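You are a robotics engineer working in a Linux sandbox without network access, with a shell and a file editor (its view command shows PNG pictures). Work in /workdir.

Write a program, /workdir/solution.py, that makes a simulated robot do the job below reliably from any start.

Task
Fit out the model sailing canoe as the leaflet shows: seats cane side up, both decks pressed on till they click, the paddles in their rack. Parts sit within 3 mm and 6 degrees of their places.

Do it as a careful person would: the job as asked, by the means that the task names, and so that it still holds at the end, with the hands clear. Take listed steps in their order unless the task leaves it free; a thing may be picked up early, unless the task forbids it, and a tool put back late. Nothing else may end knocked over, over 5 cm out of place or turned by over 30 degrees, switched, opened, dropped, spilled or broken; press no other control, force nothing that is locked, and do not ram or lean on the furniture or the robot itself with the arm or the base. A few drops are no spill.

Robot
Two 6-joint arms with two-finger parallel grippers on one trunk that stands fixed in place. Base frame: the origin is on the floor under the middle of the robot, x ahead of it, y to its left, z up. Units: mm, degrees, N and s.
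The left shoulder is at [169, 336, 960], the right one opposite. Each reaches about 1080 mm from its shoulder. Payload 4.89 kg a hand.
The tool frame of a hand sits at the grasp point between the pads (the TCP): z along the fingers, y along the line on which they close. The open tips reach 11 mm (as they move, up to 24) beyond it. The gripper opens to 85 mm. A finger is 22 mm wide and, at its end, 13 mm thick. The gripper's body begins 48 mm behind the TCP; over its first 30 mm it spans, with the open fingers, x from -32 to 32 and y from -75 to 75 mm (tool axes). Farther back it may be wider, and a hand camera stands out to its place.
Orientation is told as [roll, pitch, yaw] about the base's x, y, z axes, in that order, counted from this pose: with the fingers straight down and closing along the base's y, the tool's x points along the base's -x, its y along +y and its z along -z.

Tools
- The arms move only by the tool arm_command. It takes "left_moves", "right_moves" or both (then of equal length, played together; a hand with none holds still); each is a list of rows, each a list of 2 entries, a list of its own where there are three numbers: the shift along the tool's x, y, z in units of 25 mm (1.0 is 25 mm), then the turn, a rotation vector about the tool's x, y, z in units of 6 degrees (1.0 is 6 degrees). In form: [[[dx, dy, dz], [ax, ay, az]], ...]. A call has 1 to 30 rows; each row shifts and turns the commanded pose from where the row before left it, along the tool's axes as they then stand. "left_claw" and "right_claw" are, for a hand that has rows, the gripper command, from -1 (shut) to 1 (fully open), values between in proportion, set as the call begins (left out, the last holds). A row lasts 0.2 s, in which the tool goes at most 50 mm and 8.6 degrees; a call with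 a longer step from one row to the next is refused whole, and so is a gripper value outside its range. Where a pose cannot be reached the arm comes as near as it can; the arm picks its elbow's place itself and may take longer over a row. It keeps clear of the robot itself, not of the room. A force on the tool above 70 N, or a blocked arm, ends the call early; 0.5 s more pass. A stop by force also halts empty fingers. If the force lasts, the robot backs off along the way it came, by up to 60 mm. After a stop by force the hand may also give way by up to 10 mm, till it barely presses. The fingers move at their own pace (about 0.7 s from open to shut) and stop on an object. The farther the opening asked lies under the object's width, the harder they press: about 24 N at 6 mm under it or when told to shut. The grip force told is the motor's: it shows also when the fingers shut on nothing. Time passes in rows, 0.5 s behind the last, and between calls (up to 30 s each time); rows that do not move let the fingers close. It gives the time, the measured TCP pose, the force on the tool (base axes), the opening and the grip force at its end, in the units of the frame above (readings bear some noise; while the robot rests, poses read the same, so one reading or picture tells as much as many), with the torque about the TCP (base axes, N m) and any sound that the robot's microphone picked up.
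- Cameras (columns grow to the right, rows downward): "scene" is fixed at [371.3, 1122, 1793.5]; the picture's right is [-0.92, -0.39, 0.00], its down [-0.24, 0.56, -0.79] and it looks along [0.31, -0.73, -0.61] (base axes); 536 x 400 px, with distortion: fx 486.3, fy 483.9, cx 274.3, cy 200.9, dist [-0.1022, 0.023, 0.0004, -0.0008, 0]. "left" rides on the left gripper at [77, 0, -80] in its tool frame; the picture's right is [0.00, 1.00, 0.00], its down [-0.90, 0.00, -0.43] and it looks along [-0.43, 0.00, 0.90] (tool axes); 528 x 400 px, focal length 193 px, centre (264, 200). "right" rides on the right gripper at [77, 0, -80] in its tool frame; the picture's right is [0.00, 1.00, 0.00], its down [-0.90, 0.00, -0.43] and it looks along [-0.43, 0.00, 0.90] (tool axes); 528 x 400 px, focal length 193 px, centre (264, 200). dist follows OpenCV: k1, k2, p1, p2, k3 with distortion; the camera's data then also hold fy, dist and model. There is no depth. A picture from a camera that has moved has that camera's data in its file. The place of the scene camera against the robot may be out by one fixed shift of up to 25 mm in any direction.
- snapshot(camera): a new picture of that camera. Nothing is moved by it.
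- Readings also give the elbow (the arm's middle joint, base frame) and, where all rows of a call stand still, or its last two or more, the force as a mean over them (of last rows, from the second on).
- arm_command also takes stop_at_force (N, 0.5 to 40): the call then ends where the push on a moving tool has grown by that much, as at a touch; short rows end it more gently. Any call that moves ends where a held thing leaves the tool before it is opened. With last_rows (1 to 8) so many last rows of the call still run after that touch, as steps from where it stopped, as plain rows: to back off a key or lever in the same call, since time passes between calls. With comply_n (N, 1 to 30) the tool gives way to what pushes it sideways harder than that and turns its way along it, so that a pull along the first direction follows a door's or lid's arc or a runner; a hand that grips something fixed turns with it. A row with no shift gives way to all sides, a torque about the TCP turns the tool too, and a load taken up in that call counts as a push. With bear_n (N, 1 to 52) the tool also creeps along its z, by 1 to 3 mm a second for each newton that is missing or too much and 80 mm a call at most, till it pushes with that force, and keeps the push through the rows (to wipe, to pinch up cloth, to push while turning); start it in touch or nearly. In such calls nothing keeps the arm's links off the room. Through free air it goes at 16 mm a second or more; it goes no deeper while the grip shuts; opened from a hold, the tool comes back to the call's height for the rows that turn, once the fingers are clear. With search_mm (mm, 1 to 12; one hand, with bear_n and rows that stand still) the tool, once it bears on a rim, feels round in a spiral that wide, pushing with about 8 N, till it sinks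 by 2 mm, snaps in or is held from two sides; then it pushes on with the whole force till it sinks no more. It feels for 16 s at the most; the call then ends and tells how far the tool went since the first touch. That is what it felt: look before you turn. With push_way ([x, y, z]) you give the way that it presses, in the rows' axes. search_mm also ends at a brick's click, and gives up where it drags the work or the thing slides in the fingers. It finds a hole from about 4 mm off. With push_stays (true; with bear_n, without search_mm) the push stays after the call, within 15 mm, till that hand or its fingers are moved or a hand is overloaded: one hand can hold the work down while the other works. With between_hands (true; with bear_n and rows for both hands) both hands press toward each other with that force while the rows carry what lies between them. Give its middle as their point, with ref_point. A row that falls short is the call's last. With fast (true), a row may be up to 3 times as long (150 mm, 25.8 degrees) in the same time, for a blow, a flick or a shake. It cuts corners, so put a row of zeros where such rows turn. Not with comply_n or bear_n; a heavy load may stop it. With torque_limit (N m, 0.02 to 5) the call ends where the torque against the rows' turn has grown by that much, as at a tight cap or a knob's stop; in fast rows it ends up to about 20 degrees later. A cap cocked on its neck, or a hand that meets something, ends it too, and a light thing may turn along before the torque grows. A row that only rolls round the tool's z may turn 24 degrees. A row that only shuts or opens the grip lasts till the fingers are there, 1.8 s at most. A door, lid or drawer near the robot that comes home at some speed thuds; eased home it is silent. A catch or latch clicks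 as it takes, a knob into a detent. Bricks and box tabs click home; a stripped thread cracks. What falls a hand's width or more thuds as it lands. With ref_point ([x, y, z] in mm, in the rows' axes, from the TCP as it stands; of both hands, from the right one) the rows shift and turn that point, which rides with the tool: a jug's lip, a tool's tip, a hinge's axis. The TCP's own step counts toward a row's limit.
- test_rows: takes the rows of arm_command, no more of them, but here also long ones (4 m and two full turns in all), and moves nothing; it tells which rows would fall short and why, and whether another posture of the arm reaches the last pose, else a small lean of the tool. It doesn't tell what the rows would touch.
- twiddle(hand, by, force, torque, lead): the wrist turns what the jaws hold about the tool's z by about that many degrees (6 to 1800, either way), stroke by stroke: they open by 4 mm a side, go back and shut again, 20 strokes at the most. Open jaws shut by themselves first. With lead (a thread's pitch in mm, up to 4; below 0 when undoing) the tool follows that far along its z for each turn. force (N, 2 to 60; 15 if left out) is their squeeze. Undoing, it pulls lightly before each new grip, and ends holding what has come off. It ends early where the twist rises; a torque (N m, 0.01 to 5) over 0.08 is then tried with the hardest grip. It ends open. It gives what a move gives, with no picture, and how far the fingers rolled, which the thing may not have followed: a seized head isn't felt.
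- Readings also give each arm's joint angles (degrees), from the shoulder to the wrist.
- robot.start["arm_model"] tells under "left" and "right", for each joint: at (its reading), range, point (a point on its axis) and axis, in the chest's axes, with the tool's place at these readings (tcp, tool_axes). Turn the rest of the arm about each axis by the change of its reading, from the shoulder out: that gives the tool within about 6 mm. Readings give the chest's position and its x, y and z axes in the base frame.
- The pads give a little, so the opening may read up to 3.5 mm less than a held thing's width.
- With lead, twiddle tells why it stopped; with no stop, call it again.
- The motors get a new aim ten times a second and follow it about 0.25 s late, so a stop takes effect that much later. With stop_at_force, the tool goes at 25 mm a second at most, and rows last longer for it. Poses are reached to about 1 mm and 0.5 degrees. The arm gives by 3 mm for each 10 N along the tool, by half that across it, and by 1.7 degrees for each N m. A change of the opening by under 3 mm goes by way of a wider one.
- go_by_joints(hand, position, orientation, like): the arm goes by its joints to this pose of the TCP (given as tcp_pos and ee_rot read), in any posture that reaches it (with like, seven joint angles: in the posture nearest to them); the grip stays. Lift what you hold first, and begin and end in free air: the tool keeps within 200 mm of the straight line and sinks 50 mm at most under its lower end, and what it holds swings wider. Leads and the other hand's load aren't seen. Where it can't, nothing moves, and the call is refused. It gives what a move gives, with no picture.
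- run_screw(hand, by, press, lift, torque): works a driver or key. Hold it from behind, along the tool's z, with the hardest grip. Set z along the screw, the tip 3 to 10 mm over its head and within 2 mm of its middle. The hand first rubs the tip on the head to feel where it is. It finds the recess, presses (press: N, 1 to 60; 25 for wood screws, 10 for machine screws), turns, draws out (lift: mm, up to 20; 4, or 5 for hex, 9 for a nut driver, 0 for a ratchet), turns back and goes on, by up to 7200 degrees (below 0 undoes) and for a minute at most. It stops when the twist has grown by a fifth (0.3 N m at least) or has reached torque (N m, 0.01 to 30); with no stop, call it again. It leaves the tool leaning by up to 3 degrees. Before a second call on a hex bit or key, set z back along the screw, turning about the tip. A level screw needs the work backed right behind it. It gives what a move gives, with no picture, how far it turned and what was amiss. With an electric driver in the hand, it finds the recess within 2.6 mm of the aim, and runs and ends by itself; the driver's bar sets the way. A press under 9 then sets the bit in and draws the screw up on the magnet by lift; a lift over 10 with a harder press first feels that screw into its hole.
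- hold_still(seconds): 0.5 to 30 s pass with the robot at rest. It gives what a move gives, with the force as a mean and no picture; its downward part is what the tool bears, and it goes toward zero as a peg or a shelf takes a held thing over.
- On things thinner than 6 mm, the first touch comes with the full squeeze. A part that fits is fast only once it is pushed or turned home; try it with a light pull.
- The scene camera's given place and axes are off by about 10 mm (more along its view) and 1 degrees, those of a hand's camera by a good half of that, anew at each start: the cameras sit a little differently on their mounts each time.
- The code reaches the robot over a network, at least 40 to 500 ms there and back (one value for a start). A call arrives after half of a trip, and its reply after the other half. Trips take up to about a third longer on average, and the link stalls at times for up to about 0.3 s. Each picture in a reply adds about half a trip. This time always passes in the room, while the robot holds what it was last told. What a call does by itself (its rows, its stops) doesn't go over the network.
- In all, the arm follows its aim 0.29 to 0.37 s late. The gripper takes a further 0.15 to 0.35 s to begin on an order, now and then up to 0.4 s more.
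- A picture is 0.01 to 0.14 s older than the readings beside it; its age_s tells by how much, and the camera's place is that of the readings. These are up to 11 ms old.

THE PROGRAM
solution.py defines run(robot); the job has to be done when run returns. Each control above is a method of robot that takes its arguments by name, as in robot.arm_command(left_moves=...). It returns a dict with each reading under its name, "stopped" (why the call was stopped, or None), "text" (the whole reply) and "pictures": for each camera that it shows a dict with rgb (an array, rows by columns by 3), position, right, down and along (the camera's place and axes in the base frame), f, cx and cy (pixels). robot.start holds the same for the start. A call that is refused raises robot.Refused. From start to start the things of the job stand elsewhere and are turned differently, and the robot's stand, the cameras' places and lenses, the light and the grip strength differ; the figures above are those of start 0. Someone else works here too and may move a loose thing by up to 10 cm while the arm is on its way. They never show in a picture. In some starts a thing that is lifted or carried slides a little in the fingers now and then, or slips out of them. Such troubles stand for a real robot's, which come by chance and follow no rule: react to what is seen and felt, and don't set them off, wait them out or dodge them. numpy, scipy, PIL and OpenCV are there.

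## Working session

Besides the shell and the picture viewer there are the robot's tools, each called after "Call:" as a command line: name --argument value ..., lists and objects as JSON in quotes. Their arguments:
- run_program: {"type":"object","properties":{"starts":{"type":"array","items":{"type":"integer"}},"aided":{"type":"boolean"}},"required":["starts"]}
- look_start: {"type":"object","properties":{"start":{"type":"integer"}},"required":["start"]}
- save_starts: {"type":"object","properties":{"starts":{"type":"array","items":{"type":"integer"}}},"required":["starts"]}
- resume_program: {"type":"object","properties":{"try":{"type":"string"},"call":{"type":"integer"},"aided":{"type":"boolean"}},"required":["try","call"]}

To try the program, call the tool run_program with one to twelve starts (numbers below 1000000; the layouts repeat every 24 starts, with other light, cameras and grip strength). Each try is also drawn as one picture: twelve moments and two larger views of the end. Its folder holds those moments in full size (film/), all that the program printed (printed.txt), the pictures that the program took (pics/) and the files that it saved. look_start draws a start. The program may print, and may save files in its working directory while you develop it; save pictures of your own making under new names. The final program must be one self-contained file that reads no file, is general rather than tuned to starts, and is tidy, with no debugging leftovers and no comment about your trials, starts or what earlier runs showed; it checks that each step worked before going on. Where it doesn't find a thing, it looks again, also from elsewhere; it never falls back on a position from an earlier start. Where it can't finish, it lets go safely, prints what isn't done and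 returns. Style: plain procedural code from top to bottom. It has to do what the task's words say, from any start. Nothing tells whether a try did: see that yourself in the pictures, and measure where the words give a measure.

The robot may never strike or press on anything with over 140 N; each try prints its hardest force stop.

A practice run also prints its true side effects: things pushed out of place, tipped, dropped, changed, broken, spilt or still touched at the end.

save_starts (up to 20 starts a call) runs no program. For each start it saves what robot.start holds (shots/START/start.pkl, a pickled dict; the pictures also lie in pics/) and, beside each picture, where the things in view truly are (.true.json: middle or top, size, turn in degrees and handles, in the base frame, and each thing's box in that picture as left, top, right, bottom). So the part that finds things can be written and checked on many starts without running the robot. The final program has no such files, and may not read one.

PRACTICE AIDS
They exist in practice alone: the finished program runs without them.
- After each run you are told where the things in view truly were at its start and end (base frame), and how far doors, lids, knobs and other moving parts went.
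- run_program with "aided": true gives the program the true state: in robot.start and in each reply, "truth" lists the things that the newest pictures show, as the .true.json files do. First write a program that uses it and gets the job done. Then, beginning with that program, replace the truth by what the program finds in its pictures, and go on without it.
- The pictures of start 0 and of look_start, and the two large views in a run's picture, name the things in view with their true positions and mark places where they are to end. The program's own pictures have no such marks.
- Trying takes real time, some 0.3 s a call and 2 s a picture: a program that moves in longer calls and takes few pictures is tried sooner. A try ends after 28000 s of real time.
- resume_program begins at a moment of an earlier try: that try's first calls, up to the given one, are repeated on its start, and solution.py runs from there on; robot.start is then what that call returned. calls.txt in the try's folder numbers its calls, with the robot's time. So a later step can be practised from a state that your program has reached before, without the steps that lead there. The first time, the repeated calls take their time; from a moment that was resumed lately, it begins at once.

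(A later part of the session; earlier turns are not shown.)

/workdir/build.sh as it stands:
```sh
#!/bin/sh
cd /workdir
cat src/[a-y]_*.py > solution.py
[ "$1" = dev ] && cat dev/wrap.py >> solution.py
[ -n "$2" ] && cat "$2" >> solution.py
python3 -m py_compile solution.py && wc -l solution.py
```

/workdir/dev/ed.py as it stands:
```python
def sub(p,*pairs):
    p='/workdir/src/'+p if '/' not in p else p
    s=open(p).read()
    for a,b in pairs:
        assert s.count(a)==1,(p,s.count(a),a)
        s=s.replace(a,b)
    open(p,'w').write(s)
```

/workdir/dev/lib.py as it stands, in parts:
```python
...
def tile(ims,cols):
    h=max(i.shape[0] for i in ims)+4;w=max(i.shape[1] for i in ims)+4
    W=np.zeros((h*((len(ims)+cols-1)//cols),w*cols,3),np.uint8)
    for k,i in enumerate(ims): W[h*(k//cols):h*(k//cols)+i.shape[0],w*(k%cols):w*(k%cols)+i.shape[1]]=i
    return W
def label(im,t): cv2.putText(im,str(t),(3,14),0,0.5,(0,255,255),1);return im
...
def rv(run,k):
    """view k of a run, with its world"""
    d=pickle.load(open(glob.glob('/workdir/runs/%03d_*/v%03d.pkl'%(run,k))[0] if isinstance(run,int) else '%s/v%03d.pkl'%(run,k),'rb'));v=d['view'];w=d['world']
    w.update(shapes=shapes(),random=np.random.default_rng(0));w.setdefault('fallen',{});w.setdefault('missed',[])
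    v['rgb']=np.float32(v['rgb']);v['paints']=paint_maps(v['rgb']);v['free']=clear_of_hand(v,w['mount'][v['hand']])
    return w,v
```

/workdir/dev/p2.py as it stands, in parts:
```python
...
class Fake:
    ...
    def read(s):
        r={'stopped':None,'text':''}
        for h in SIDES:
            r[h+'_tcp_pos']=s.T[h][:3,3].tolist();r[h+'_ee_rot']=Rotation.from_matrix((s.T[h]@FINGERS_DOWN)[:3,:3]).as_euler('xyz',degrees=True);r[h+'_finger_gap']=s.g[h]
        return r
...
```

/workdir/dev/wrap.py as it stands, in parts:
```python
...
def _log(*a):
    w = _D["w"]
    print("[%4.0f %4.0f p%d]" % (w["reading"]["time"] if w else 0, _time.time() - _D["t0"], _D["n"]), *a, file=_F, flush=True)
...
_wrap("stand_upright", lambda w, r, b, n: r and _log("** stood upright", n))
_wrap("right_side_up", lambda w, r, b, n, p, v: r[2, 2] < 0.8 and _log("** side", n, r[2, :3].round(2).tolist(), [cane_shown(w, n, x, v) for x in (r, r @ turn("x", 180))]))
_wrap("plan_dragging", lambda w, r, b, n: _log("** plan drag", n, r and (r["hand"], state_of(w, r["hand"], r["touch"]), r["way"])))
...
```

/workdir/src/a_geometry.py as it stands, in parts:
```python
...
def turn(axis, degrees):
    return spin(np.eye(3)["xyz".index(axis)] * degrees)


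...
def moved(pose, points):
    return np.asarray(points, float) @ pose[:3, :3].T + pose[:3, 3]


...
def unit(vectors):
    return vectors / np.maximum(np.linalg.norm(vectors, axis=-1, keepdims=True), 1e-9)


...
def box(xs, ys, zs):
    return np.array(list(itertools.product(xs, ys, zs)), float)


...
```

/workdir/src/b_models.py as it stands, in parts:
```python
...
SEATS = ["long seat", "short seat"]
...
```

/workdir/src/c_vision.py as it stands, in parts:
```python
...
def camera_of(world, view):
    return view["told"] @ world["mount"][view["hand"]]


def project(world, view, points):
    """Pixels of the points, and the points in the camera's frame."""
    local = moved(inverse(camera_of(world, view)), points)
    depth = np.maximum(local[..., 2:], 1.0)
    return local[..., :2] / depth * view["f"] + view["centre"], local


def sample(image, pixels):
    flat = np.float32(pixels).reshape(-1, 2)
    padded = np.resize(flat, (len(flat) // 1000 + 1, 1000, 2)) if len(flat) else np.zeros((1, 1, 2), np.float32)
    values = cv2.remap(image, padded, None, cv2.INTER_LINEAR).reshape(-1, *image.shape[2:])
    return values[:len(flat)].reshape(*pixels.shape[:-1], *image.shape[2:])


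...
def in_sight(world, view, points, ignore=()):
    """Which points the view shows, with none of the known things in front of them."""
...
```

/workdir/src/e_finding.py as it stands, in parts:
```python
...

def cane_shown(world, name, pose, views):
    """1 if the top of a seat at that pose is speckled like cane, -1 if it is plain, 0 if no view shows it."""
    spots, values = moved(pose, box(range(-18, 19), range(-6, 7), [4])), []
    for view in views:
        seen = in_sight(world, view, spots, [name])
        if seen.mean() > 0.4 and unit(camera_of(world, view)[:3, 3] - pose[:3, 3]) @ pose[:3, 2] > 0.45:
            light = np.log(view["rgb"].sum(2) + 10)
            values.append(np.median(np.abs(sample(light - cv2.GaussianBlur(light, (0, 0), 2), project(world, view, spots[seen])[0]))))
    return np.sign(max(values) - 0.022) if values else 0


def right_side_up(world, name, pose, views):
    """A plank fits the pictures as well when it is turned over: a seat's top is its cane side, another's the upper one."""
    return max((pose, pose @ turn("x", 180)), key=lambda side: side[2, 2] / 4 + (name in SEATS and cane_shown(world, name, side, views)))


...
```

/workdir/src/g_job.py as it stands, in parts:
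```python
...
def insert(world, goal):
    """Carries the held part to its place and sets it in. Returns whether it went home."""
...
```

View /tmp/a.png

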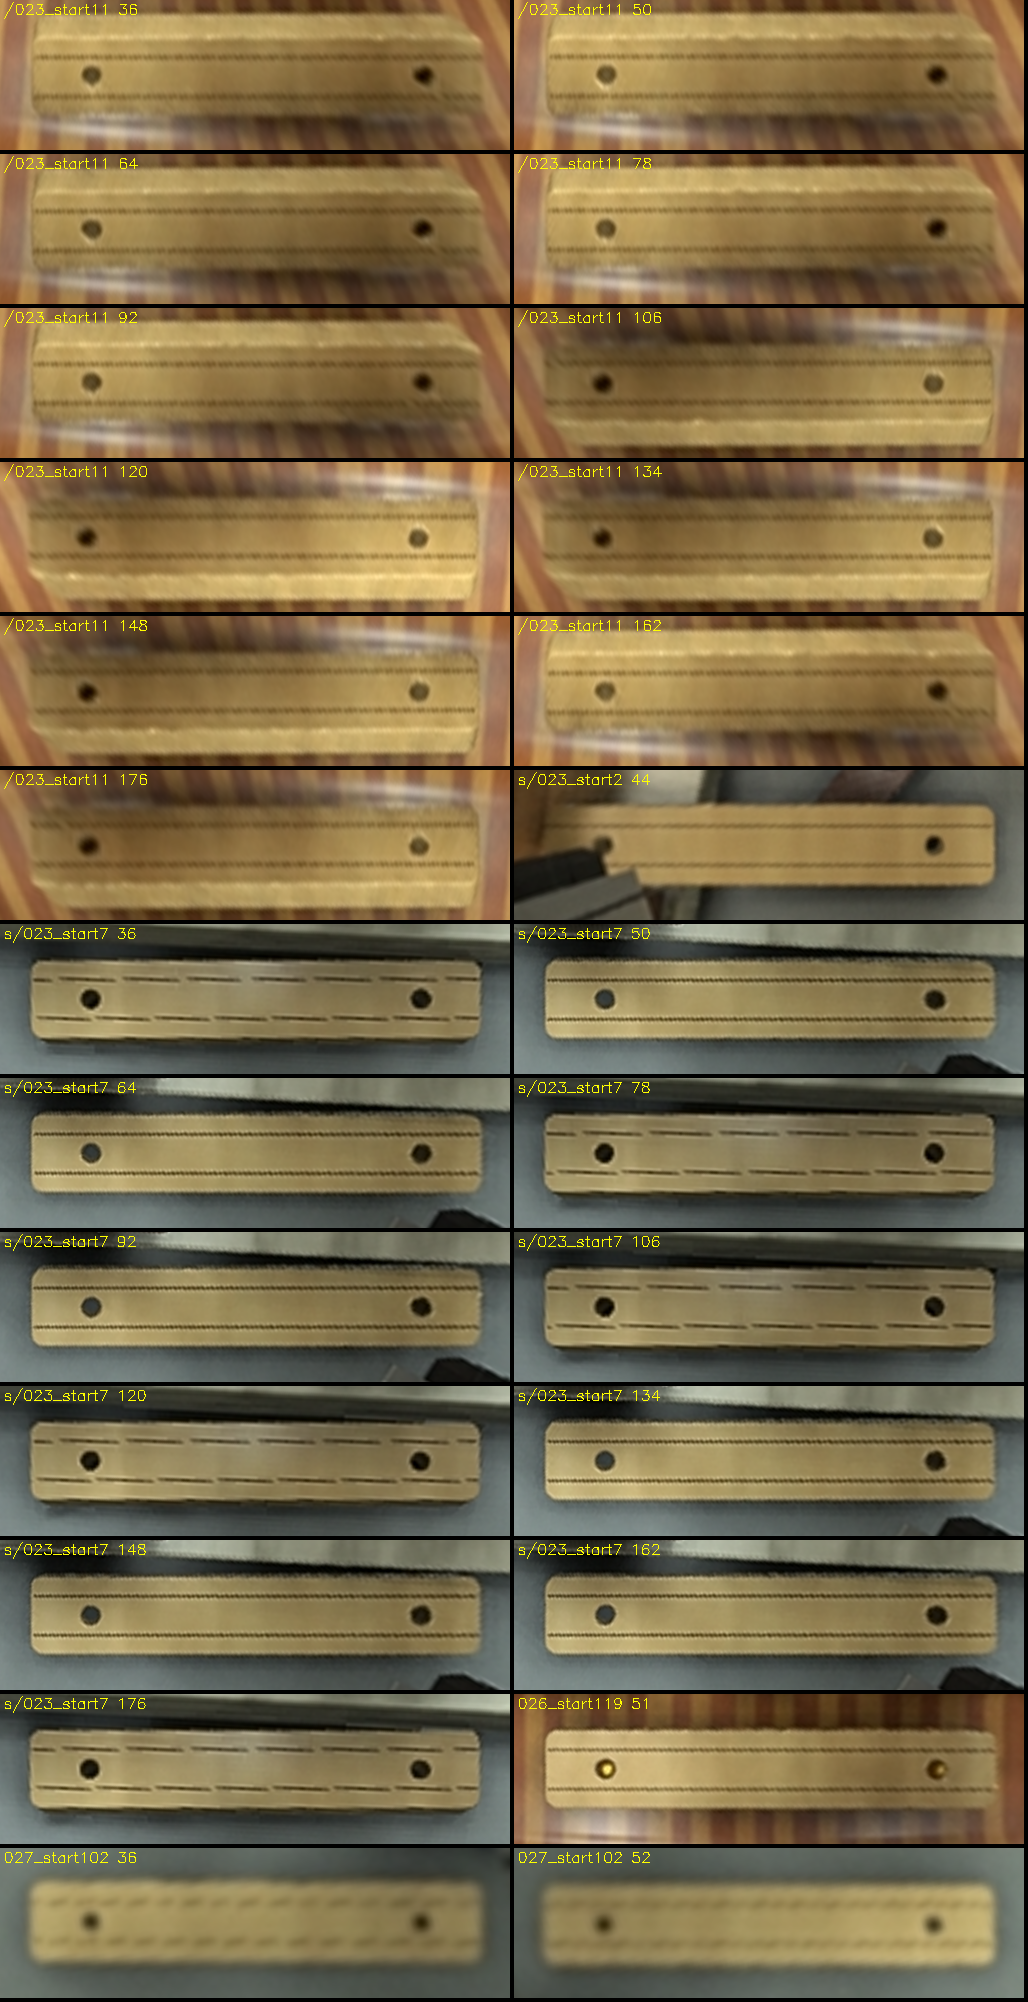

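```bash
cd /workdir/dev; export OMP_NUM_THREADS=1 OPENBLAS_NUM_THREADS=1; cat > t9.py <<'EOF'
from lib import *
import re
n='floor board';prof=[]
for d in sorted(glob.glob('/workdir/runs/02[3678]*')):
    L=open(d+'/log.txt').read();ms=list(re.finditer(r'p(\d+)\] plan floor board',L));done=set()
    for m in ms[:4]:
        k=int(m.group(1))
        if k in done: continue
        done.add(k);w,_=rv(d,k)
        if n not in w['poses']: continue
        T=w['poses'][n];T=max((T,T@turn('x',180)),key=lambda t:t[2,2]);V=[rv(d,j)[1] for j in (k-3,k-2,k-1)];vals=[];nul=[]
        ys=np.arange(-10,10.1,0.5);spots=moved(T,box(range(-45,46,2),ys,[4.5]))
        for v in V:
            seen=in_sight(w,v,spots,[n]).reshape(-1,len(ys)).all(1)
            if seen.mean()>0.4 and unit(camera_of(w,v)[:3,3]-T[:3,3])@T[:3,2]>0.45:
                light=np.log(v['rgb'].sum(2)+10);hp=sample(light-cv2.GaussianBlur(light,(0,0),2),project(w,v,spots)[0]).reshape(-1,len(ys))[seen].mean(0)
                prof.append(hp);vals.append(-(hp[(ys>=-8)&(ys<=-5)].min()+hp[(ys<=8)&(ys>=5)].min())/2);nul.append(-hp[abs(ys)<=1.5].min())
        print(d[-12:],k,np.round(vals,3).tolist() and ['%.3f'%x for x in vals],['%.3f'%x for x in nul])
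print(' '.join('%.1f:%.3f'%a for a in zip(ys,np.mean(prof,0))))
EOF
python3 t9.py | tr -d "'" | awk '{printf "%s | ", $0; if (NR%2==0) print ""}'
```

```text
/023_start11 19 [0.157, 0.118, 0.142] [0.002, -0.001, 0.000] | /023_start11 36 [0.096, 0.135] [-0.008, -0.011] | 
/023_start11 50 [0.107, 0.130] [-0.011, -0.011] | /023_start16 19 [0.203, 0.221, 0.177] [0.000, 0.001, -0.003] | 
s/023_start2 27 [0.144, 0.099, 0.141] [-0.000, -0.004, 0.002] | s/023_start2 44 [0.082, 0.130, 0.148] [-0.002, -0.001, 0.001] | 
/023_start20 19 [0.132, 0.121, 0.132] [-0.000, -0.000, -0.000] | /023_start21 19 [0.385, 0.451, 0.124] [-0.005, -0.002, -0.000] | 
s/023_start7 19 [0.193, 0.164, 0.346] [-0.000, -0.003, 0.004] | s/023_start7 36 [0.397, 0.385, 0.400] [-0.003, 0.001, -0.000] | 
s/023_start7 50 [0.451, 0.404, 0.393] [-0.002, 0.001, -0.002] | 026_start112 35 [0.101, 0.098, 0.053] [-0.000, -0.000, -0.008] | 
026_start113 19 [0.168, 0.121, 0.085] [-0.002, -0.012, -0.015] | 026_start113 25 [0.210, 0.138, 0.157] [-0.001, -0.002, -0.000] | 
026_start114 19 [0.164, 0.158, 0.127] [-0.000, 0.002, -0.004] | 026_start115 19 [0.132, 0.127, 0.198] [-0.002, -0.001, -0.000] | 
026_start116 19 [0.542, 0.217, 0.236] [-0.004, -0.001, 0.001] | 026_start117 19 [0.050, 0.068, 0.101] [-0.004, -0.003, -0.009] | 
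026_start118 19 [0.336, 0.223, 0.211] [-0.000, -0.003, -0.000] | 026_start119 19 [0.242, 0.232, 0.131] [0.001, -0.000, -0.004] | 
026_start119 51 [0.326, 0.251, 0.158] [0.001, 0.002, -0.006] | 026_start120 19 [0.372, 0.423, 0.313] [-0.001, -0.001, -0.003] | 
026_start121 19 [0.449, 0.355, 0.324] [0.001, -0.002, -0.001] | 026_start122 27 [0.349, 0.225, 0.305] [-0.000, -0.003, 0.001] | 
026_start123 28 [0.091, 0.075, 0.098] [0.000, -0.003, 0.002] | 027_start100 19 [0.163, 0.121, 0.120] [0.001, -0.003, 0.001] | 
027_start101 19 [0.455, 0.416, 0.102] [0.002, -0.003, 0.000] | 027_start102 19 [0.075, 0.074, 0.076] [-0.011, -0.000, -0.009] | 
027_start102 36 [0.048, 0.042, -0.014] [-0.013, -0.013, -0.027] | 027_start102 52 [0.041, 0.051, -0.014] [-0.014, -0.012, -0.017] | 
027_start103 19 [0.240, 0.199, 0.073] [0.001, -0.002, -0.001] | 027_start104 19 [0.296, 0.249, 0.196] [-0.000, -0.001, 0.000] | 
027_start105 19 [0.588, 0.519, 0.648] [-0.002, -0.003, -0.001] | 027_start106 19 [0.386, 0.405, 0.537] [-0.002, -0.002, -0.001] | 
027_start107 19 [0.381, 0.290, 0.398] [0.001, -0.003, -0.001] | 027_start108 19 [0.210, 0.189, 0.206] [0.001, -0.001, 0.001] | 
027_start108 31 [0.208, 0.215, 0.142] [0.000, -0.001, -0.007] | 027_start109 19 [0.200, 0.151, 0.481] [0.001, -0.001, -0.004] | 
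027_start110 19 [0.195, 0.208, 0.115] [-0.000, 0.001, -0.004] | 027_start111 19 [0.338, 0.111, 0.112] [0.000, -0.001, -0.001] | 
028_start124 19 [0.418, 0.326, 0.259] [0.001, -0.001, 0.001] | 028_start125 19 [0.167, 0.147, 0.187] [0.002, -0.002, -0.000] | 
028_start125 31 [0.186, 0.224, 0.114] [-0.000, 0.000, -0.003] | 028_start126 19 [0.081, 0.086, 0.029] [-0.007, 0.001, -0.010] | 
028_start127 19 [0.281, 0.221, 0.612] [-0.001, -0.001, -0.001] | 028_start128 19 [0.345, 0.321, 0.092] [-0.001, -0.001, 0.005] | 
028_start129 51 [0.175, 0.172, 0.173] [0.000, 0.001, 0.001] | 028_start130 19 [0.355, 0.390, 0.219] [-0.001, -0.000, -0.000] | 
028_start131 19 [0.632, 0.339, 0.673] [0.000, -0.004, -0.001] | 028_start132 19 [0.086, 0.189, 0.240] [-0.000, -0.001, 0.001] | 
028_start133 19 [0.249, 0.172, 0.387] [0.001, -0.002, -0.001] | 028_start134 19 [0.261, 0.284, 0.153] [0.000, 0.001, -0.007] | 
028_start135 19 [0.096, 0.422, 0.428] [-0.000, -0.002, -0.001] | -10.0:0.062 -9.5:0.056 -9.0:0.059 -8.5:0.067 -8.0:0.065 -7.5:0.011 -7.0:-0.129 -6.5:-0.220 -6.0:-0.124 -5.5:0.013 -5.0:0.059 -4.5:0.055 -4.0:0.041 -3.5:0.028 -3.0:0.019 -2.5:0.012 -2.0:0.008 -1.5:0.005 -1.0:0.003 -0.5:0.003 0.0:0.002 0.5:0.003 1.0:0.003 1.5:0.005 2.0:0.008 2.5:0.012 3.0:0.019 3.5:0.028 4.0:0.042 4.5:0.056 5.0:0.059 5.5:0.007 6.0:-0.131 6.5:-0.220 7.0:-0.123 7.5:0.016 8.0:0.066 8.5:0.065 9.0:0.058 9.5:0.056 10.0:0.062 | 
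```

```bash
cd /workdir; export OMP_NUM_THREADS=1 OPENBLAS_NUM_THREADS=1; ls dev/*.py | tr '\n' ' '; cat > /tmp/e3.py <<'EOF'
import sys; sys.path.insert(0,'dev')
from ed import sub
sub('e_finding.py',
('''def cane_shown(world, name, pose, views):
    """1 if the top of a seat at that pose is speckled like cane, -1 if it is plain, 0 if no view shows it."""
    spots, values = moved(pose, box(range(-18, 19), range(-6, 7), [4])), []
''','''def top_shown(world, name, pose, views):
    """1 if the top of a plank at that pose shows a seat's cane or the floor board's grooves, -1 if it is plain, 0 if no view shows it."""
    spots = box(range(-18, 19), range(-6, 7), [4]) if name in SEATS else box(range(-45, 46), (-6.5, 6.5), [4.5])
    spots, values = moved(pose, spots), []
'''),
('''            values.append(np.median(np.abs(sample(light - cv2.GaussianBlur(light, (0, 0), 2), project(world, view, spots[seen])[0]))))
''','''            darkness = sample(cv2.GaussianBlur(light, (0, 0), 2) - light, project(world, view, spots[seen])[0])
            values.append(np.median(np.abs(darkness)) if name in SEATS else darkness.mean())
'''),
('''    """A plank fits the pictures as well when it is turned over: a seat's top is its cane side, another's the upper one."""
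    return max((pose, pose @ turn("x", 180)), key=lambda side: side[2, 2] / 4 + (name in SEATS and cane_shown(world, name, side, views)))
''','''    """A plank fits the pictures as well when it is turned over: its top is the patterned side, if it has one, or else the upper one."""
    patterned = name in SEATS or name == "floor board" and name in world["fallen"]
    return max((pose, pose @ turn("x", 180)), key=lambda side: side[2, 2] / 4 + (patterned and top_shown(world, name, side, views)))
'''))
EOF
python3 /tmp/e3.py; sed -i 's/cane_shown/top_shown/' dev/wrap.py; cd dev; cat > t9.py <<'EOF'
from lib import *
import re
n='floor board';res=[]
for d in sorted(glob.glob('/workdir/runs/02[3678]*')):
    L=open(d+'/log.txt').read();ms=list(re.finditer(r'p(\d+)\] plan floor board',L));done=set()
    for m in ms[:6]:
        k=int(m.group(1))
        if k in done: continue
        done.add(k);w,_=rv(d,k)
        if n not in w['poses']: continue
        T=w['poses'][n];T=max((T,T@turn('x',180)),key=lambda t:t[2,2]);V=[rv(d,j)[1] for j in (k-3,k-2,k-1)];vals=[]
        for dy in (0,-.7,.7):
          spots=moved(T,box(range(-45,46),(-6.5+dy,6.5+dy),[4.5]));o=[-1]
          for v in V:
            seen=in_sight(w,v,spots,[n])
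            if seen.mean()>0.4 and unit(camera_of(w,v)[:3,3]-T[:3,3])@T[:3,2]>0.45:
                light=np.log(v['rgb'].sum(2)+10);o.append(sample(cv2.GaussianBlur(light,(0,0),2)-light,project(w,v,spots[seen])[0]).mean())
          vals.append(max(o))
        res.append((*np.round(vals,3).tolist(),d[-12:],k))
for r in sorted(res)[:8]: print(r)
print(np.sort([min(r[1:3]) for r in res])[:12].round(3).tolist(),len(res))
EOF
python3 t9.py
```

```text
dev/ba.py dev/c1.py dev/c2.py dev/c3.py dev/c4.py dev/c5.py dev/c6.py dev/collector.py dev/d_survey_old.py dev/ed.py dev/ends.py dev/f1.py dev/f2.py dev/f3.py dev/f4.py dev/f5.py dev/f6.py dev/g1.py dev/h1.py dev/h2.py dev/h3.py dev/h4.py dev/k1.py dev/k2.py dev/k3.py dev/k4.py dev/k5.py dev/k6.py dev/k7.py dev/k8.py dev/k9.py dev/lib.py dev/mont.py dev/motion.py dev/o1.py dev/o2.py dev/ortho.py dev/ov.py dev/p1.py dev/p2.py dev/p2prof.py dev/p3.py dev/p4.py dev/p5.py dev/p6.py dev/p7.py dev/proto.py dev/proto2.py dev/q1.py dev/q2.py dev/s1.py dev/s10.py dev/s11.py dev/s12.py dev/s2.py dev/s3.py dev/s4.py dev/s5.py dev/s6.py dev/s7.py dev/s8.py dev/s9.py dev/t.py dev/t1.py dev/t2.py dev/t3.py dev/t4.py dev/t5.py dev/t6.py dev/t7.py dev/t9.py dev/top.py dev/v1.py dev/v2.py dev/v3.py dev/wrap.py dev/x_drag.py dev/x_drop.py dev/x_search.py dev/x_settle.py dev/y1.py dev/y2.py dev/y3.py (0.03999999910593033, 0.04500000178813934, 0.014000000432133675, '027_start102', 36)
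(0.04699999839067459, 0.020999999716877937, 0.04800000041723251, '027_start102', 52)
(0.07599999755620956, 0.06700000166893005, 0.06400000303983688, '027_start102', 19)
(0.08100000023841858, 0.050999999046325684, 0.07699999958276749, '028_start126', 19)
(0.09700000286102295, 0.054999999701976776, 0.0560000017285347, '026_start123', 28)
(0.10000000149011612, 0.08500000089406967, 0.03700000047683716, '026_start112', 35)
(0.10100000351667404, 0.0820000022649765, 0.0430000014603138, '026_start117', 19)
(0.125, 0.11100000143051147, 0.09399999678134918, '/023_start11', 50)
[0.014, 0.021, 0.029, 0.037, 0.039, 0.043, 0.045, 0.047, 0.05, 0.051, 0.055, 0.055] 55
```

```bash
cd /workdir; cat > /tmp/e4.py <<'EOF'
import sys; sys.path.insert(0,'dev')
from ed import sub
sub('e_finding.py',
('np.median(np.abs(darkness)) if name in SEATS else darkness.mean())','np.median(np.abs(darkness)) - 0.022 if name in SEATS else darkness.mean() - 0.01)'),
('np.sign(max(values) - 0.022)','np.sign(max(values))'))
EOF
python3 /tmp/e4.py; cat dev/x_drop.py; cat > dev/x_flip.py <<'EOF'

# development only: has the floor board turned over once, then fits it
_top = top_shown
_S = {"lie": True}
def top_shown(w, n, p, v):
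    r = _top(w, n, p, v)
    if n == "floor board":
        if _S["lie"] and r < 0 and p[2, 2] > 0.7:
            _S["lie"] = False
            _log("** underside is plain")
        _log("   top", r, p[2, :3].round(2).tolist(), "lie", _S["lie"])
        return -r if _S["lie"] else r
    return r
def _tr(w, n):
    return [(t.get("centre") or t.get("middle"), t.get("tilt")) for t in w["reading"].get("truth", []) if t["name"] == n]
_fit = fit_part
def fit_part(w, n):
    if n != "floor board":
        return False
    w["fallen"][n] = w["poses"][n]
    return _fit(w, n)
EOF
./build.sh dev dev/x_flip.py
```

```text
# ================= practice only: lets parts fall on the way, to exercise the recovery
_H = {"armed": None, "done": set(), "truth": {}, "P": 0.6}
class _Proxy:
    def __init__(s, r): s._r = r
    def __getattr__(s, k): return getattr(s._r, k)
    def snapshot(s, **k):
        r = s._r.snapshot(**k)
        ts = r.get("truth") or []
        for n in {t["name"] for t in ts}: _H["truth"][n] = [(t["centre"], t["yaw"], t["tilt"]) for t in ts if t["name"] == n]
        return r
_D["truth"] = lambda n: _H["truth"].get({"yoke": "carrying yoke"}.get(n, "paddle" if "paddle" in n else n))
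_run0, _insert0, _follow0 = run, insert, follow
def run(robot):
    _H["R"] = np.random.default_rng(int(robot.start["pictures"]["scene"]["rgb"].sum()) % 100000)
    _run0(_Proxy(robot))
    _log("END", _H["truth"])
def insert(world, goal):
    n = world["held"]["name"]
    if n not in _H["done"] and _H["R"].random() < _H["P"]: _H["armed"] = n
    _H["done"].add(n)
    return _insert0(world, goal)
def follow(world, hand, poses, gap=None, **options):
    h = world["held"]
    if not (h and h["hand"] == hand and _H["armed"] == h["name"] and len(poses) > 6): return _follow0(world, hand, poses, gap, **options)
    _H["armed"], R = None, _H["R"]
    k = int(np.clip(R.uniform(0.25, 1.05) * len(poses), 1, len(poses)))
    if not _follow0(world, hand, poses[:k]): return False
    tool = world["commanded"][hand]; t = tool @ shift(z=20) @ turn("y", R.normal() * 14) @ shift(z=-20)
    if np.isfinite(strain(world, hand, t[None])[0]) and hand_room(t, h["width"], obstacles(world, [h["name"]]), load_of(world, hand)) > 6: glide(world, hand, t)
    _log("** HARNESS drops", h["name"], "at", moved(tool_of(world, hand) @ h["pose"], world["shapes"][h["name"]]["middle"]), "hull", world["poses"]["hull"][:2, 3])
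    command(world, hand, [STILL] * 5, min(h["width"] + 5, 85))
    glide(world, hand, shift(z=25) @ world["commanded"][hand])
    command(world, hand, [STILL] * 5, 0)
    return False
def _loc(w, r, b, n):
    if n in w["fallen"]: _log("** located", n, bool(r), n in w["poses"] and (moved(w["poses"][n], w["shapes"][n]["middle"]), w["poses"][n][2, :3].round(2).tolist()), "truth", _D["truth"](n))
_wrap("locate", _loc)
2068 solution.py
```

Call:
run_program --starts '[4,6,11]' --aided true

```text
start 4: the program ran to its end; ended at 1731 s after 449 calls; force stops 0; side effects: canoe floor on the floor; picture: runs/029_start4/film.png
truly, at the start (base frame, mm): short seat middle [830.0, 384.0, 744.0], turned 102.0 degrees; carrying yoke middle [930.0, 274.0, 760.0], turned -77.0 degrees; long seat middle [942.0, 218.0, 760.0], turned -77.0 degrees; mast thwart middle [759.0, 385.0, 744.0], turned -7.0 degrees; floor board middle [911.0, 37.0, 744.0], turned -93.0 degrees; mast middle [947.0, -204.0, 838.0], turned -96.0 degrees; pennant middle [925.0, -405.0, 783.0], turned 84.0 degrees; paddle middle [936.0, -302.0, 811.0], turned -6.0 degrees; paddle middle [932.0, -343.0, 811.0], turned -6.0 degrees; bow deck middle [769.0, -314.0, 752.0], turned -176.0 degrees; stern deck middle [666.0, 313.0, 752.0], turned -119.0 degrees; canoe hull middle [722.0, 10.0, 789.0], turned -90.0 degrees
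truly, at the end (base frame, mm): short seat middle [830.0, 384.0, 744.0], turned 102.0 degrees; carrying yoke middle [930.0, 274.0, 760.0], turned -77.0 degrees; long seat middle [942.0, 218.0, 760.0], turned -77.0 degrees; mast thwart middle [759.0, 385.0, 744.0], turned -7.0 degrees; floor board middle [551.0, 570.0, 4.0], turned -162.0 degrees; mast middle [947.0, -204.0, 838.0], turned -96.0 degrees; pennant middle [925.0, -405.0, 783.0], turned 84.0 degrees; paddle middle [936.0, -302.0, 811.0], turned -6.0 degrees; paddle middle [932.0, -343.0, 811.0], turned -6.0 degrees; bow deck middle [769.0, -314.0, 752.0], turned -176.0 degrees; stern deck middle [666.0, 313.0, 752.0], turned -119.0 degrees
Not fitted: floor board, short seat, yoke, long seat, mast thwart, bow deck, stern deck, aft paddle, fore paddle, mast, pennant

start 6: the program ran to its end; ended at 2156 s after 532 calls; force stops 0; side effects: canoe floor on the floor; picture: runs/029_start6/film.png
truly, at the start (base frame, mm): short seat middle [854.0, 385.0, 748.0], turned -163.0 degrees; carrying yoke middle [876.0, 196.0, 760.0], turned -100.0 degrees; long seat middle [866.0, 139.0, 760.0], turned -100.0 degrees; mast thwart middle [850.0, 26.0, 744.0], turned -101.0 degrees; floor board middle [1006.0, -345.0, 744.0], turned 56.0 degrees; mast middle [897.0, -240.0, 838.0], turned -90.0 degrees; pennant middle [899.0, -442.0, 783.0], turned 90.0 degrees; paddle middle [898.0, -338.0, 811.0], turned 0.0 degrees; paddle middle [898.0, -379.0, 811.0], turned 0.0 degrees; bow deck middle [703.0, -349.0, 752.0], turned 121.0 degrees; stern deck middle [655.0, 268.0, 752.0], turned -16.0 degrees; parts rest middle [885.0, 240.0, 748.0], turned -100.0 degrees
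truly, at the end (base frame, mm): short seat middle [854.0, 385.0, 748.0], turned -163.0 degrees; carrying yoke middle [876.0, 196.0, 760.0], turned -100.0 degrees; long seat middle [866.0, 139.0, 760.0], turned -100.0 degrees; mast thwart middle [850.0, 26.0, 744.0], turned -101.0 degrees; floor board middle [234.0, -160.0, 4.0], turned -161.0 degrees; mast middle [897.0, -240.0, 838.0], turned -90.0 degrees; pennant middle [899.0, -442.0, 783.0], turned 90.0 degrees; paddle middle [898.0, -338.0, 811.0], turned 0.0 degrees; paddle middle [898.0, -379.0, 811.0], turned 0.0 degrees; bow deck middle [702.0, -349.0, 752.0], turned 119.0 degrees; stern deck middle [655.0, 268.0, 752.0], turned -16.0 degrees
Not fitted: floor board, short seat, yoke, long seat, mast thwart, bow deck, stern deck, aft paddle, fore paddle, mast, pennant

start 11: the program ran to its end; ended at 1246 s after 330 calls; force stops 0; side effects: canoe floor on the floor; picture: runs/029_start11/film.png
truly, at the start (base frame, mm): short seat middle [824.0, 422.0, 755.0], turned 133.0 degrees; carrying yoke middle [882.0, 274.0, 760.0], turned -83.0 degrees; long seat middle [889.0, 217.0, 760.0], turned -83.0 degrees; mast thwart middle [980.0, 395.0, 744.0], turned 39.0 degrees; floor board middle [891.0, 32.0, 744.0], turned -91.0 degrees; mast middle [901.0, -193.0, 838.0], turned -93.0 degrees; pennant middle [891.0, -394.0, 783.0], turned 87.0 degrees; paddle middle [896.0, -290.0, 811.0], turned -3.0 degrees; paddle middle [894.0, -331.0, 811.0], turned -3.0 degrees; bow deck middle [850.0, -133.0, 752.0], turned 179.0 degrees; stern deck middle [712.0, 300.0, 752.0], turned 11.0 degrees; wooden circle middle [750.0, -640.0, 748.0], turned -90.0 degrees
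truly, at the end (base frame, mm): short seat middle [824.0, 422.0, 755.0], turned 133.0 degrees; carrying yoke middle [882.0, 274.0, 760.0], turned -83.0 degrees; long seat middle [889.0, 217.0, 760.0], turned -83.0 degrees; mast thwart middle [980.0, 395.0, 744.0], turned 39.0 degrees; floor board middle [556.0, 373.0, 4.0], turned 106.0 degrees; mast middle [901.0, -193.0, 838.0], turned -93.0 degrees; pennant middle [891.0, -394.0, 783.0], turned 87.0 degrees; paddle middle [896.0, -290.0, 811.0], turned -3.0 degrees; paddle middle [894.0, -331.0, 811.0], turned -3.0 degrees; bow deck middle [850.0, -133.0, 752.0], turned 179.0 degrees; stern deck middle [712.0, 300.0, 752.0], turned 11.0 degrees
Not fitted: floor board, short seat, yoke, long seat, mast thwart, bow deck, stern deck, aft paddle, fore paddle, mast, pennant
```

```bash
cd /workdir; for s in 4 6 11; do echo == $s; grep -v -E 'near (rest|block|leaflet|bow|stern|fore|aft|mast|pennant|yoke|long|short)|hull True|survey' runs/029_start$s/log.txt | sed -E 's/array//g; s/np.float(32|64)//g; s/ +/ /g' | cut -c1-200 | head -26; done
```

```text
== 4
[ 30 51 p8] near hull [692.6 7.3 746.9] hd -0 tilt 0 moved 0.8/0.1 met 0.52 col 0.54 [0, 1, 2, 3]
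[ 77 131 p16] near floor board [911.2 36.8 745.2] hd 87 tilt 0 moved 0.1/2.0 met 0.82 col 1.04 [0, 1, 2, 3]
[ 129 216 p19] near floor board [911.4 36.8 745. ] hd 87 tilt 0 moved 0.2/0.2 met 0.82 col 0.93 [16, 17, 18]
[ 129 216 p19] top 1.0 [0.0, 0.0, 1.0] lie True
[ 129 216 p19] top 0 [0.0, -0.0, -1.0] lie True
[ 129 216 p19] top 0 [0.0, -0.0, -1.0] lie True
[ 129 216 p19] top 1.0 [0.0, 0.0, 1.0] lie True
[ 129 216 p19] ** side floor board [0.0, -0.0, -1.0] [0, (-1.0)]
[ 129 216 p19] plan floor board None
[ 129 219 p19] plan floor board ('left', 'cost 2.0 w 26 open 38', ([ 911.5, 38.9, 721.4, -167.7, 8.3, -92.6]), 'to', ([698.2, 11.9, 808.2, -12. , -0. , 90.1]), 'tip 0')
[ 129 219 p19] plan floor board ('left', 'cost 7.1 w 26 open 38', ([911.9, 47. , 765.9, -47.8, 2.6, 87. ]), 'to', ([858.2, 33. , 815. , -62. , 0. , -90. ]), 'tip 70')
[ 158 256 p22] grip share 0.98/483 change [-0. -0.2 0.2 -0.1 -0. 0.1] met 0.86
[ 158 256 p22] take floor board gap 26.1
[ 176 288 p22] set down [858.2 9.9 812.4]
[ 206 339 p25] near floor board [861.9 9.5 808.3] hd 104 tilt 72 moved 5.9/17.8 met 0.35 col 0.08 [22, 23, 24]
[ 206 344 p25] near floor board [755.8 -29.5 760. ] hd 89 tilt 0 moved 4.2/12.9 met 0.44 col 0.31 [22, 23, 24]
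[ 297 515 p36] near floor board [709.4 139.1 972. ] hd -6 tilt 84 moved 12.9/29.9 met 0.81 col 0.57 [33, 34, 35, 25]
[ 297 515 p36] ** fallen floor board found (([709.4, 139.1, 972. ]), [-0.9, 0.43, 0.1]) truth None
[ 326 551 p39] near floor board [700.3 144.4 977.6] hd 21 tilt 100 moved 11.9/21.4 met 0.27 col -0.09 [36, 37, 38]
[ 326 559 p39] near floor board [1036.4 104.3 812.6] hd -6 tilt 47 moved 10.7/6.3 met 0.65 col 0.57 [36, 37, 38]
[ 326 559 p39] top 0 [-0.73, 0.05, 0.68] lie True
[ 326 559 p39] top 0 [-0.73, -0.05, -0.68] lie True
[ 326 559 p39] top 0 [-0.73, 0.05, 0.68] lie True
[ 326 559 p39] top 0 [-0.73, -0.05, -0.68] lie True
[ 326 559 p39] ** side floor board [-0.73, 0.05, 0.68] [0, 0]
[ 326 559 p39] plan floor board None
== 6
[ 35 56 p8] near hull [699.9 -45.5 735.9] hd -0 tilt 1 moved 0.8/0.2 met 0.49 col 0.46 [0, 1, 2, 3]
[ 87 146 p16] near floor board [1005.7 -345.4 745.4] hd -124 tilt 0 moved 0.2/2.7 met 0.85 col 0.94 [0, 1, 2, 3]
[ 146 230 p19] near floor board [1005. -345.3 746.1] hd -124 tilt 0 moved 1.0/0.4 met 0.78 col 0.90 [16, 17, 18]
[ 146 230 p19] top 1.0 [0.0, -0.0, 1.0] lie True
[ 146 230 p19] top 0 [0.0, 0.0, -1.0] lie True
[ 146 230 p19] top 0 [0.0, 0.0, -1.0] lie True
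[ 146 230 p19] top 1.0 [0.0, -0.0, 1.0] lie True
[ 146 230 p19] ** side floor board [0.0, 0.0, -1.0] [0, (-1.0)]
[ 146 230 p19] plan floor board None
[ 146 232 p19] plan floor board ('right', 'cost 3.0 w 26 open 38', ([1003.8, -347.1, 722.5, 139.5, -93.5, 56. ]), 'to', ([697.5, -42.3, 808.7, 12. , -0. , -90.1]), 'tip 0')
[ 146 232 p19] plan floor board ('right', 'cost 11.1 w 26 open 38', ([1013.7, -332.2, 766.9, 39.9, -26.6, -123.7]), 'to', ([910.4, -87.9, 791. , -53.7, -31. , -60. ]), 'tip 70')
[ 146 244 p19] ** no route right [1013.7 -332.2 798.9] [ 878.9 -377.1 922.6]
[ 165 273 p19] ** no route right [1013.7 -332.2 798.9] [ 877.8 -377.9 946.7]
[ 165 273 p19] ** travel failed right [1013.7 -332.2 798.9] [ 877.8 -377.9 946.7]
[ 165 273 p19] ** take failed floor board gap 84.8
[ 255 408 p30] near floor board [1005. -345.2 746. ] hd -124 tilt 0 moved 0.1/2.3 met 0.82 col 1.02 [27, 28, 29, 19]
[ 255 408 p30] ** fallen floor board found (([1005. , -345.2, 746. ]), [0.0, 0.0, 1.0]) truth None
[ 290 451 p33] near floor board [1005. -345.2 746. ] hd -124 tilt 0 moved 0.1/0.3 met 0.86 col 0.91 [30, 31, 32]
[ 290 451 p33] top 1.0 [-0.0, -0.0, 1.0] lie True
[ 290 451 p33] top 0 [-0.0, 0.0, -1.0] lie True
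[ 290 451 p33] top 0 [-0.0, 0.0, -1.0] lie True
[ 290 451 p33] top 1.0 [-0.0, -0.0, 1.0] lie True
[ 290 451 p33] ** side floor board [-0.0, 0.0, -1.0] [0, (-1.0)]
[ 290 451 p33] plan floor board None
[ 290 453 p33] plan floor board ('right', 'cost 3.0 w 26 open 38', ([1003.8, -346.9, 722.3, 139.5, -93.7, 55.8]), 'to', ([697.5, -42.3, 808.7, 12. , -0. , -90.1]), 'tip 0')
[ 290 453 p33] plan floor board ('right', 'cost 11.1 w 26 open 38', ([1013.7, -332.1, 766.8, 40. , -26.6, -123.7]), 'to', ([910.4, -87.9, 791. , -53.7, -31. , -60. ]), 'tip 70')
== 11
[ 32 56 p8] near hull [705.8 9.4 734. ] hd -0 tilt 0 moved 4.7/1.4 met 0.59 col 0.52 [0, 1, 2, 3]
[ 82 146 p16] near floor board [891.3 31.7 745.3] hd -91 tilt 0 moved 0.1/3.5 met 0.77 col 1.05 [0, 1, 2, 3]
[ 127 214 p19] near floor board [890.9 31.7 745.4] hd -91 tilt 0 moved 0.4/0.3 met 0.81 col 0.93 [16, 17, 18]
[ 127 215 p19] top 1.0 [-0.0, -0.0, 1.0] lie True
[ 127 215 p19] top 0 [-0.0, 0.0, -1.0] lie True
[ 127 215 p19] top 0 [-0.0, 0.0, -1.0] lie True
[ 127 215 p19] top 1.0 [-0.0, -0.0, 1.0] lie True
[ 127 215 p19] ** side floor board [-0.0, 0.0, -1.0] [0, (-1.0)]
[ 127 215 p19] plan floor board None
[ 127 217 p19] plan floor board ('left', 'cost 2.0 w 26 open 38', ([ 890.9, 33.8, 721.8, -167.9, 1.4, -270.3]), 'to', ([697.9, 11.9, 808.4, -12. , -0. , -90. ]), 'tip 0')
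[ 127 217 p19] plan floor board ('left', 'cost 7.0 w 26 open 38', ([891.1, 41.9, 766.3, -47.9, 0.6, 89.3]), 'to', ([857.9, 32.9, 815.1, -62. , 0. , -90. ]), 'tip 70')
[ 146 245 p22] grip share 0.97/476 change [ 0.3 0.1 -0.4 0. 0. -0.1] met 0.87
[ 146 245 p22] take floor board gap 25.9
[ 166 281 p22] set down [857.9 9.8 812.6]
[ 200 345 p25] near floor board [851.6 21. 857. ] hd -66 tilt 61 moved 45.9/19.5 met 0.40 col 0.14 [22, 23, 24]
[ 200 349 p25] near floor board [1075.9 87.7 813.4] hd -146 tilt 66 moved 13.6/26.3 met 0.72 col 0.55 [22, 23, 24]
[ 200 349 p25] top 0 [0.63, 0.66, 0.4] lie True
[ 200 349 p25] top 0 [0.63, -0.66, -0.4] lie True
[ 200 349 p25] top 0 [0.63, 0.66, 0.4] lie True
[ 200 349 p25] top 0 [0.63, -0.66, -0.4] lie True
[ 200 349 p25] ** side floor board [0.63, 0.66, 0.4] [0, 0]
[ 200 350 p25] plan floor board None
[ 200 352 p25] plan floor board ('right', 'cost 2.8 w 26 open 38', ([1068. , 107.4, 825.9, -41.8, -29.9, 67.3]), 'to', ([697.9, 5.5, 809. , 24. , 0. , 90. ]), 'tip 0')
[ 200 352 p25] plan floor board ('left', 'cost 3.1 w 26 open 38', ([1016.8, 51.9, 872. , 2.4, -42.3, 83.6]), 'to', ([852. , -28.3, 831. , 18. , -31.2, 30. ]), 'tip 30')
[ 223 383 p25] ! left [] ['heard: thud, thud'] gap 38.5 [989.6, 58.0, 901.8]
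[ 223 385 p26] ** seems moved floor board
```

```bash
cd /workdir/dev; export OMP_NUM_THREADS=1 OPENBLAS_NUM_THREADS=1; cat > t9.py <<'EOF'
from lib import *
ims=[]
for s,ks in ((4,(21,22,23)),(11,(22,23,24))):
    for k in ks:
        w,v=rv('/workdir/runs/029_start%d'%s,k);ims.append(label(np.uint8(v['rgb'])[...,::-1].copy(),'%d: %d %s'%(s,k,v['hand'])))
cv2.imwrite('/tmp/a.png',tile(ims,3))
EOF
python3 t9.py; grep -n "heard" ../runs/029_start*/log.txt | cut -c1-150 | head
```

```text
../runs/029_start11/log.txt:37:[ 223  383 p25]    ! left [] ['heard: thud, thud'] gap 38.5 [989.6, 58.0, 901.8]
../runs/029_start4/log.txt:57:[ 350  588 p39]    ! left [] ['heard: thud, thud, thud'] gap 38.0 [973.3, 107.2, 914.8]
../runs/029_start6/log.txt:124:[ 710 1001 p67]    ! right [] ['heard: thud', 'stopped in row 10 (right hand): the held thing left the tool; the comman
../runs/029_start6/log.txt:226:[1275 1746 p117]    ! right [] ['heard: thud, thud', 'stopped in row 30 (right hand): the held thing left the tool; the
```

View /tmp/a.png

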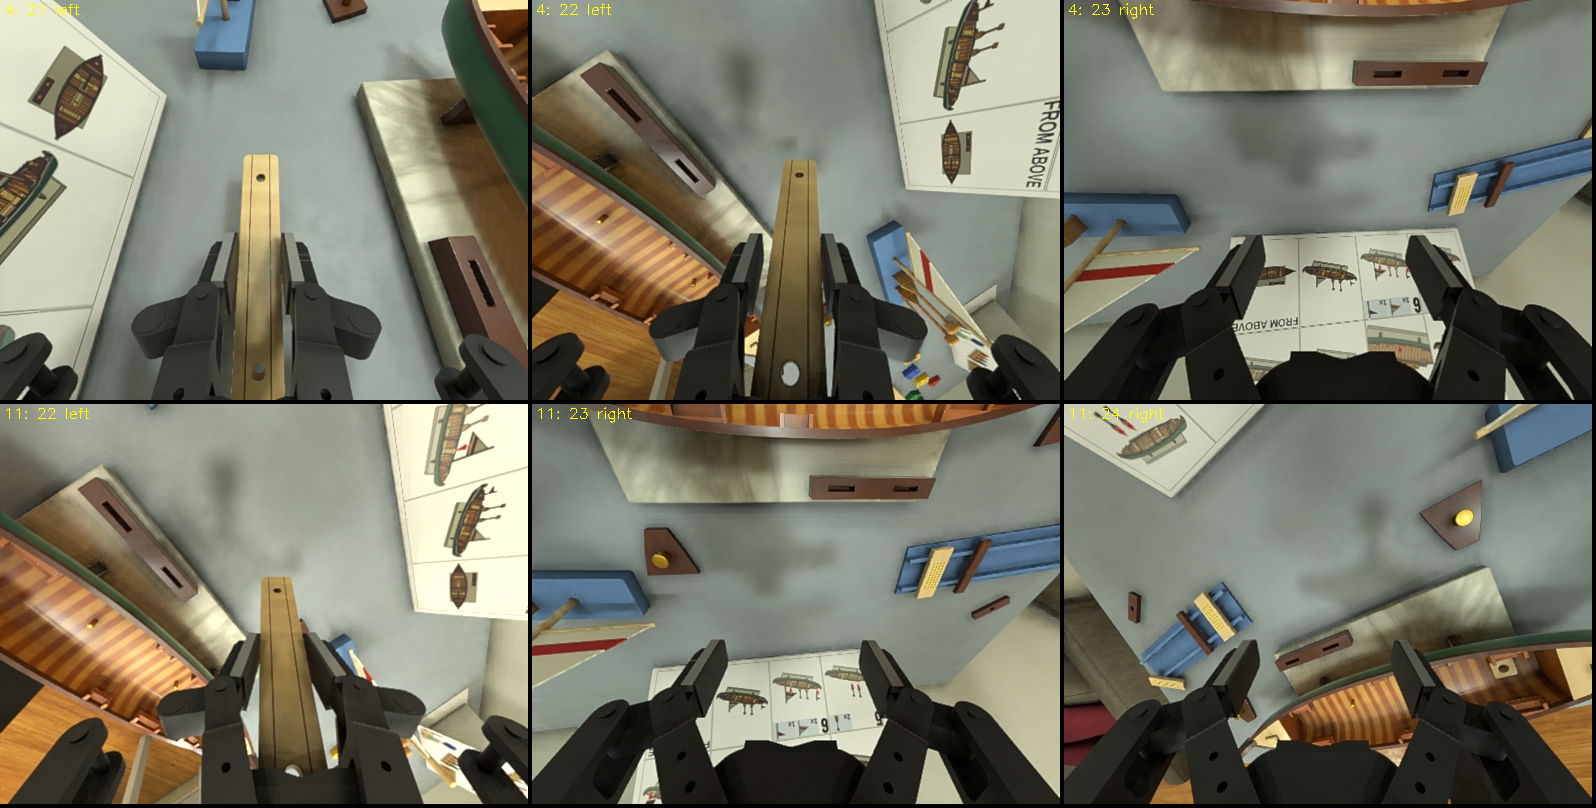

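```bash
cd /workdir; grep -v -E 'near (rest|block|leaflet|bow|stern|fore|aft|mast|pennant|yoke|long|short)|hull True|survey|top |\* side' runs/029_start6/log.txt | sed -E 's/array//g; s/np.float(32|64)//g; s/ +/ /g' | cut -c1-190 | sed -n '14,44p'; grep -H -A4 -E "tip (70|50|100|135)" runs/02[3-8]_*/log.txt | grep -E "tip (70|50|100|135)|set down" | sed -E 's/array//g; s/ +/ /g; s/runs.//; s/.log.txt//' | cut -c1-200 | head -16
```

```text
[ 290 451 p33] plan floor board None
[ 290 453 p33] plan floor board ('right', 'cost 3.0 w 26 open 38', ([1003.8, -346.9, 722.3, 139.5, -93.7, 55.8]), 'to', ([697.5, -42.3, 808.7, 12. , -0. , -90.1]), 'tip 0')
[ 290 453 p33] plan floor board ('right', 'cost 11.1 w 26 open 38', ([1013.7, -332.1, 766.8, 40. , -26.6, -123.7]), 'to', ([910.4, -87.9, 791. , -53.7, -31. , -60. ]), 'tip 70')
[ 290 467 p33] ** no route right [1013.7 -332.1 798.8] [ 878.2 -377.4 922.5]
[ 312 497 p33] ** no route right [1013.7 -332.1 798.8] [ 878.5 -377.9 947.3]
[ 312 497 p33] ** travel failed right [1013.7 -332.1 798.8] [ 878.5 -377.9 947.3]
[ 312 497 p33] ** take failed floor board gap 84.8
[ 404 612 p44] near floor board [1005.2 -345.3 746. ] hd 56 tilt 1 moved 0.1/1.5 met 0.82 col 1.03 [41, 42, 43, 33]
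[ 404 612 p44] ** fallen floor board found (([1005.2, -345.3, 746. ]), [-0.0, -0.01, 1.0]) truth None
[ 444 655 p47] near floor board [1005. -345.4 746.2] hd 56 tilt 0 moved 0.3/0.5 met 0.87 col 0.91 [44, 45, 46]
[ 444 656 p47] plan floor board None
[ 444 659 p47] plan floor board ('right', 'cost 3.0 w 26 open 38', ([1003.9, -347.3, 722.6, 141. , -90.9, 238.1]), 'to', ([697.5, -42.3, 808.7, 12. , -0. , 89.9]), 'tip 0')
[ 444 659 p47] plan floor board ('right', 'cost 11.1 w 26 open 38', ([1013.7, -332.2, 767. , 39.6, -26.6, -123.6]), 'to', ([910.4, -87.9, 791. , -53.7, -31. , -60. ]), 'tip 70')
[ 481 707 p50] grip share 0.97/421 change [ 0.1 -0.3 -0.4 0.3 -0.1 -0.2] met 0.80
[ 481 707 p50] take floor board gap 25.9
[ 481 717 p50] ** no route right [910.9 -51.2 828.9] [1014.3 -331.9 798.1]
[ 494 739 p50] ** no route right [910.9 -51.2 828.9] [1014. -331.9 824.2]
[ 494 739 p50] ** travel failed right [910.9 -51.2 828.9] [1014. -331.9 824.2]
[ 494 746 p50] ** no route right [837.3 -93.1 828.9] [1014. -331.9 824.2]
[ 511 769 p50] ** no route right [837.3 -93.1 828.9] [1013.7 -331.8 849. ]
[ 511 769 p50] ** travel failed right [837.3 -93.1 828.9] [1013.7 -331.8 849. ]
[ 538 798 p50] set down [ 837.6 -200.2 812.9]
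[ 638 926 p61] near floor board [ 794.5 -311.9 745.5] hd -99 tilt 0 moved 0.2/3.0 met 0.87 col 1.01 [58, 59, 60, 50]
[ 638 926 p61] ** fallen floor board found (([ 794.5, -311.9, 745.5]), [0.0, 0.0, 1.0]) truth None
[ 679 963 p64] near floor board [ 794.3 -312.1 745.4] hd -99 tilt 0 moved 0.3/0.2 met 0.79 col 0.90 [61, 62, 63]
[ 679 963 p64] plan floor board None
[ 679 965 p64] plan floor board ('right', 'cost 3.0 w 26 open 38', ([ 793.9, -314.1, 721.8, 165.9, -26.5, 80.7]), 'to', ([697.5, -42.3, 808.7, 12. , -0. , -90.1]), 'tip 0')
[ 679 965 p64] plan floor board ('right', 'cost 7.9 w 26 open 38', ([ 792.7, -322.2, 766.3, 47.4, -7.4, -98.9]), 'to', ([906. , -80.2, 815.4, -53.7, -31. , -60. ]), 'tip 70')
[ 706 996 p67] grip share 0.98/418 change [-0.5 -0.2 0.1 0.1 -0. 0.1] met 0.84
[ 706 996 p67] take floor board gap 26.1
[ 710 1001 p67] ! right [] ['heard: thud', 'stopped in row 10 (right hand): the held thing left the tool; the commanded pose is now the measured one'] gap 0.0 [808.2, -279.1, 906.3]
023_start21:[ 374 627 p47] plan short seat ('left', 'cost 8.5 w 26 open 38', ([639.2, 319.2, 767.4, 18.3, -44.5, 22.6]), 'to', ([857.8, -57.5, 794.9, -62. , 0. , 90. ]), 'tip 70')
023_start21:[ 506 816 p64] plan short seat ('left', 'cost 8.5 w 26 open 38', ([585.9, 205. , 767.7, 35.2, -32.6, 47.2]), 'to', ([857.8, -57.5, 794.9, -62. , 0. , 90. ]), 'tip 70')
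023_start21-[ 547 858 p67] set down [857.8 -90. 772. ]
027_start109:[ 393 1284 p47] plan short seat ('left', 'cost 14.3 w 63 open 69', ([758.8, 208.9, 765.2, -11.1, 34.4, 10.8]), 'to', ([879.4, 29.6, 765.7, -43.9, 3.6, -93.7]), 'tip 100')
027_start109:[ 646 1679 p65] plan short seat ('left', 'cost 10.4 w 26 open 32', ([743.7, 251.5, 765.2, -47.5, -7.5, 98.9]), 'to', ([858. , 41.4, 794.4, -62. , 0. , -90. ]), 'tip 70')
027_start109-[ 711 1741 p68] set down [858. 10.1 771. ]
```

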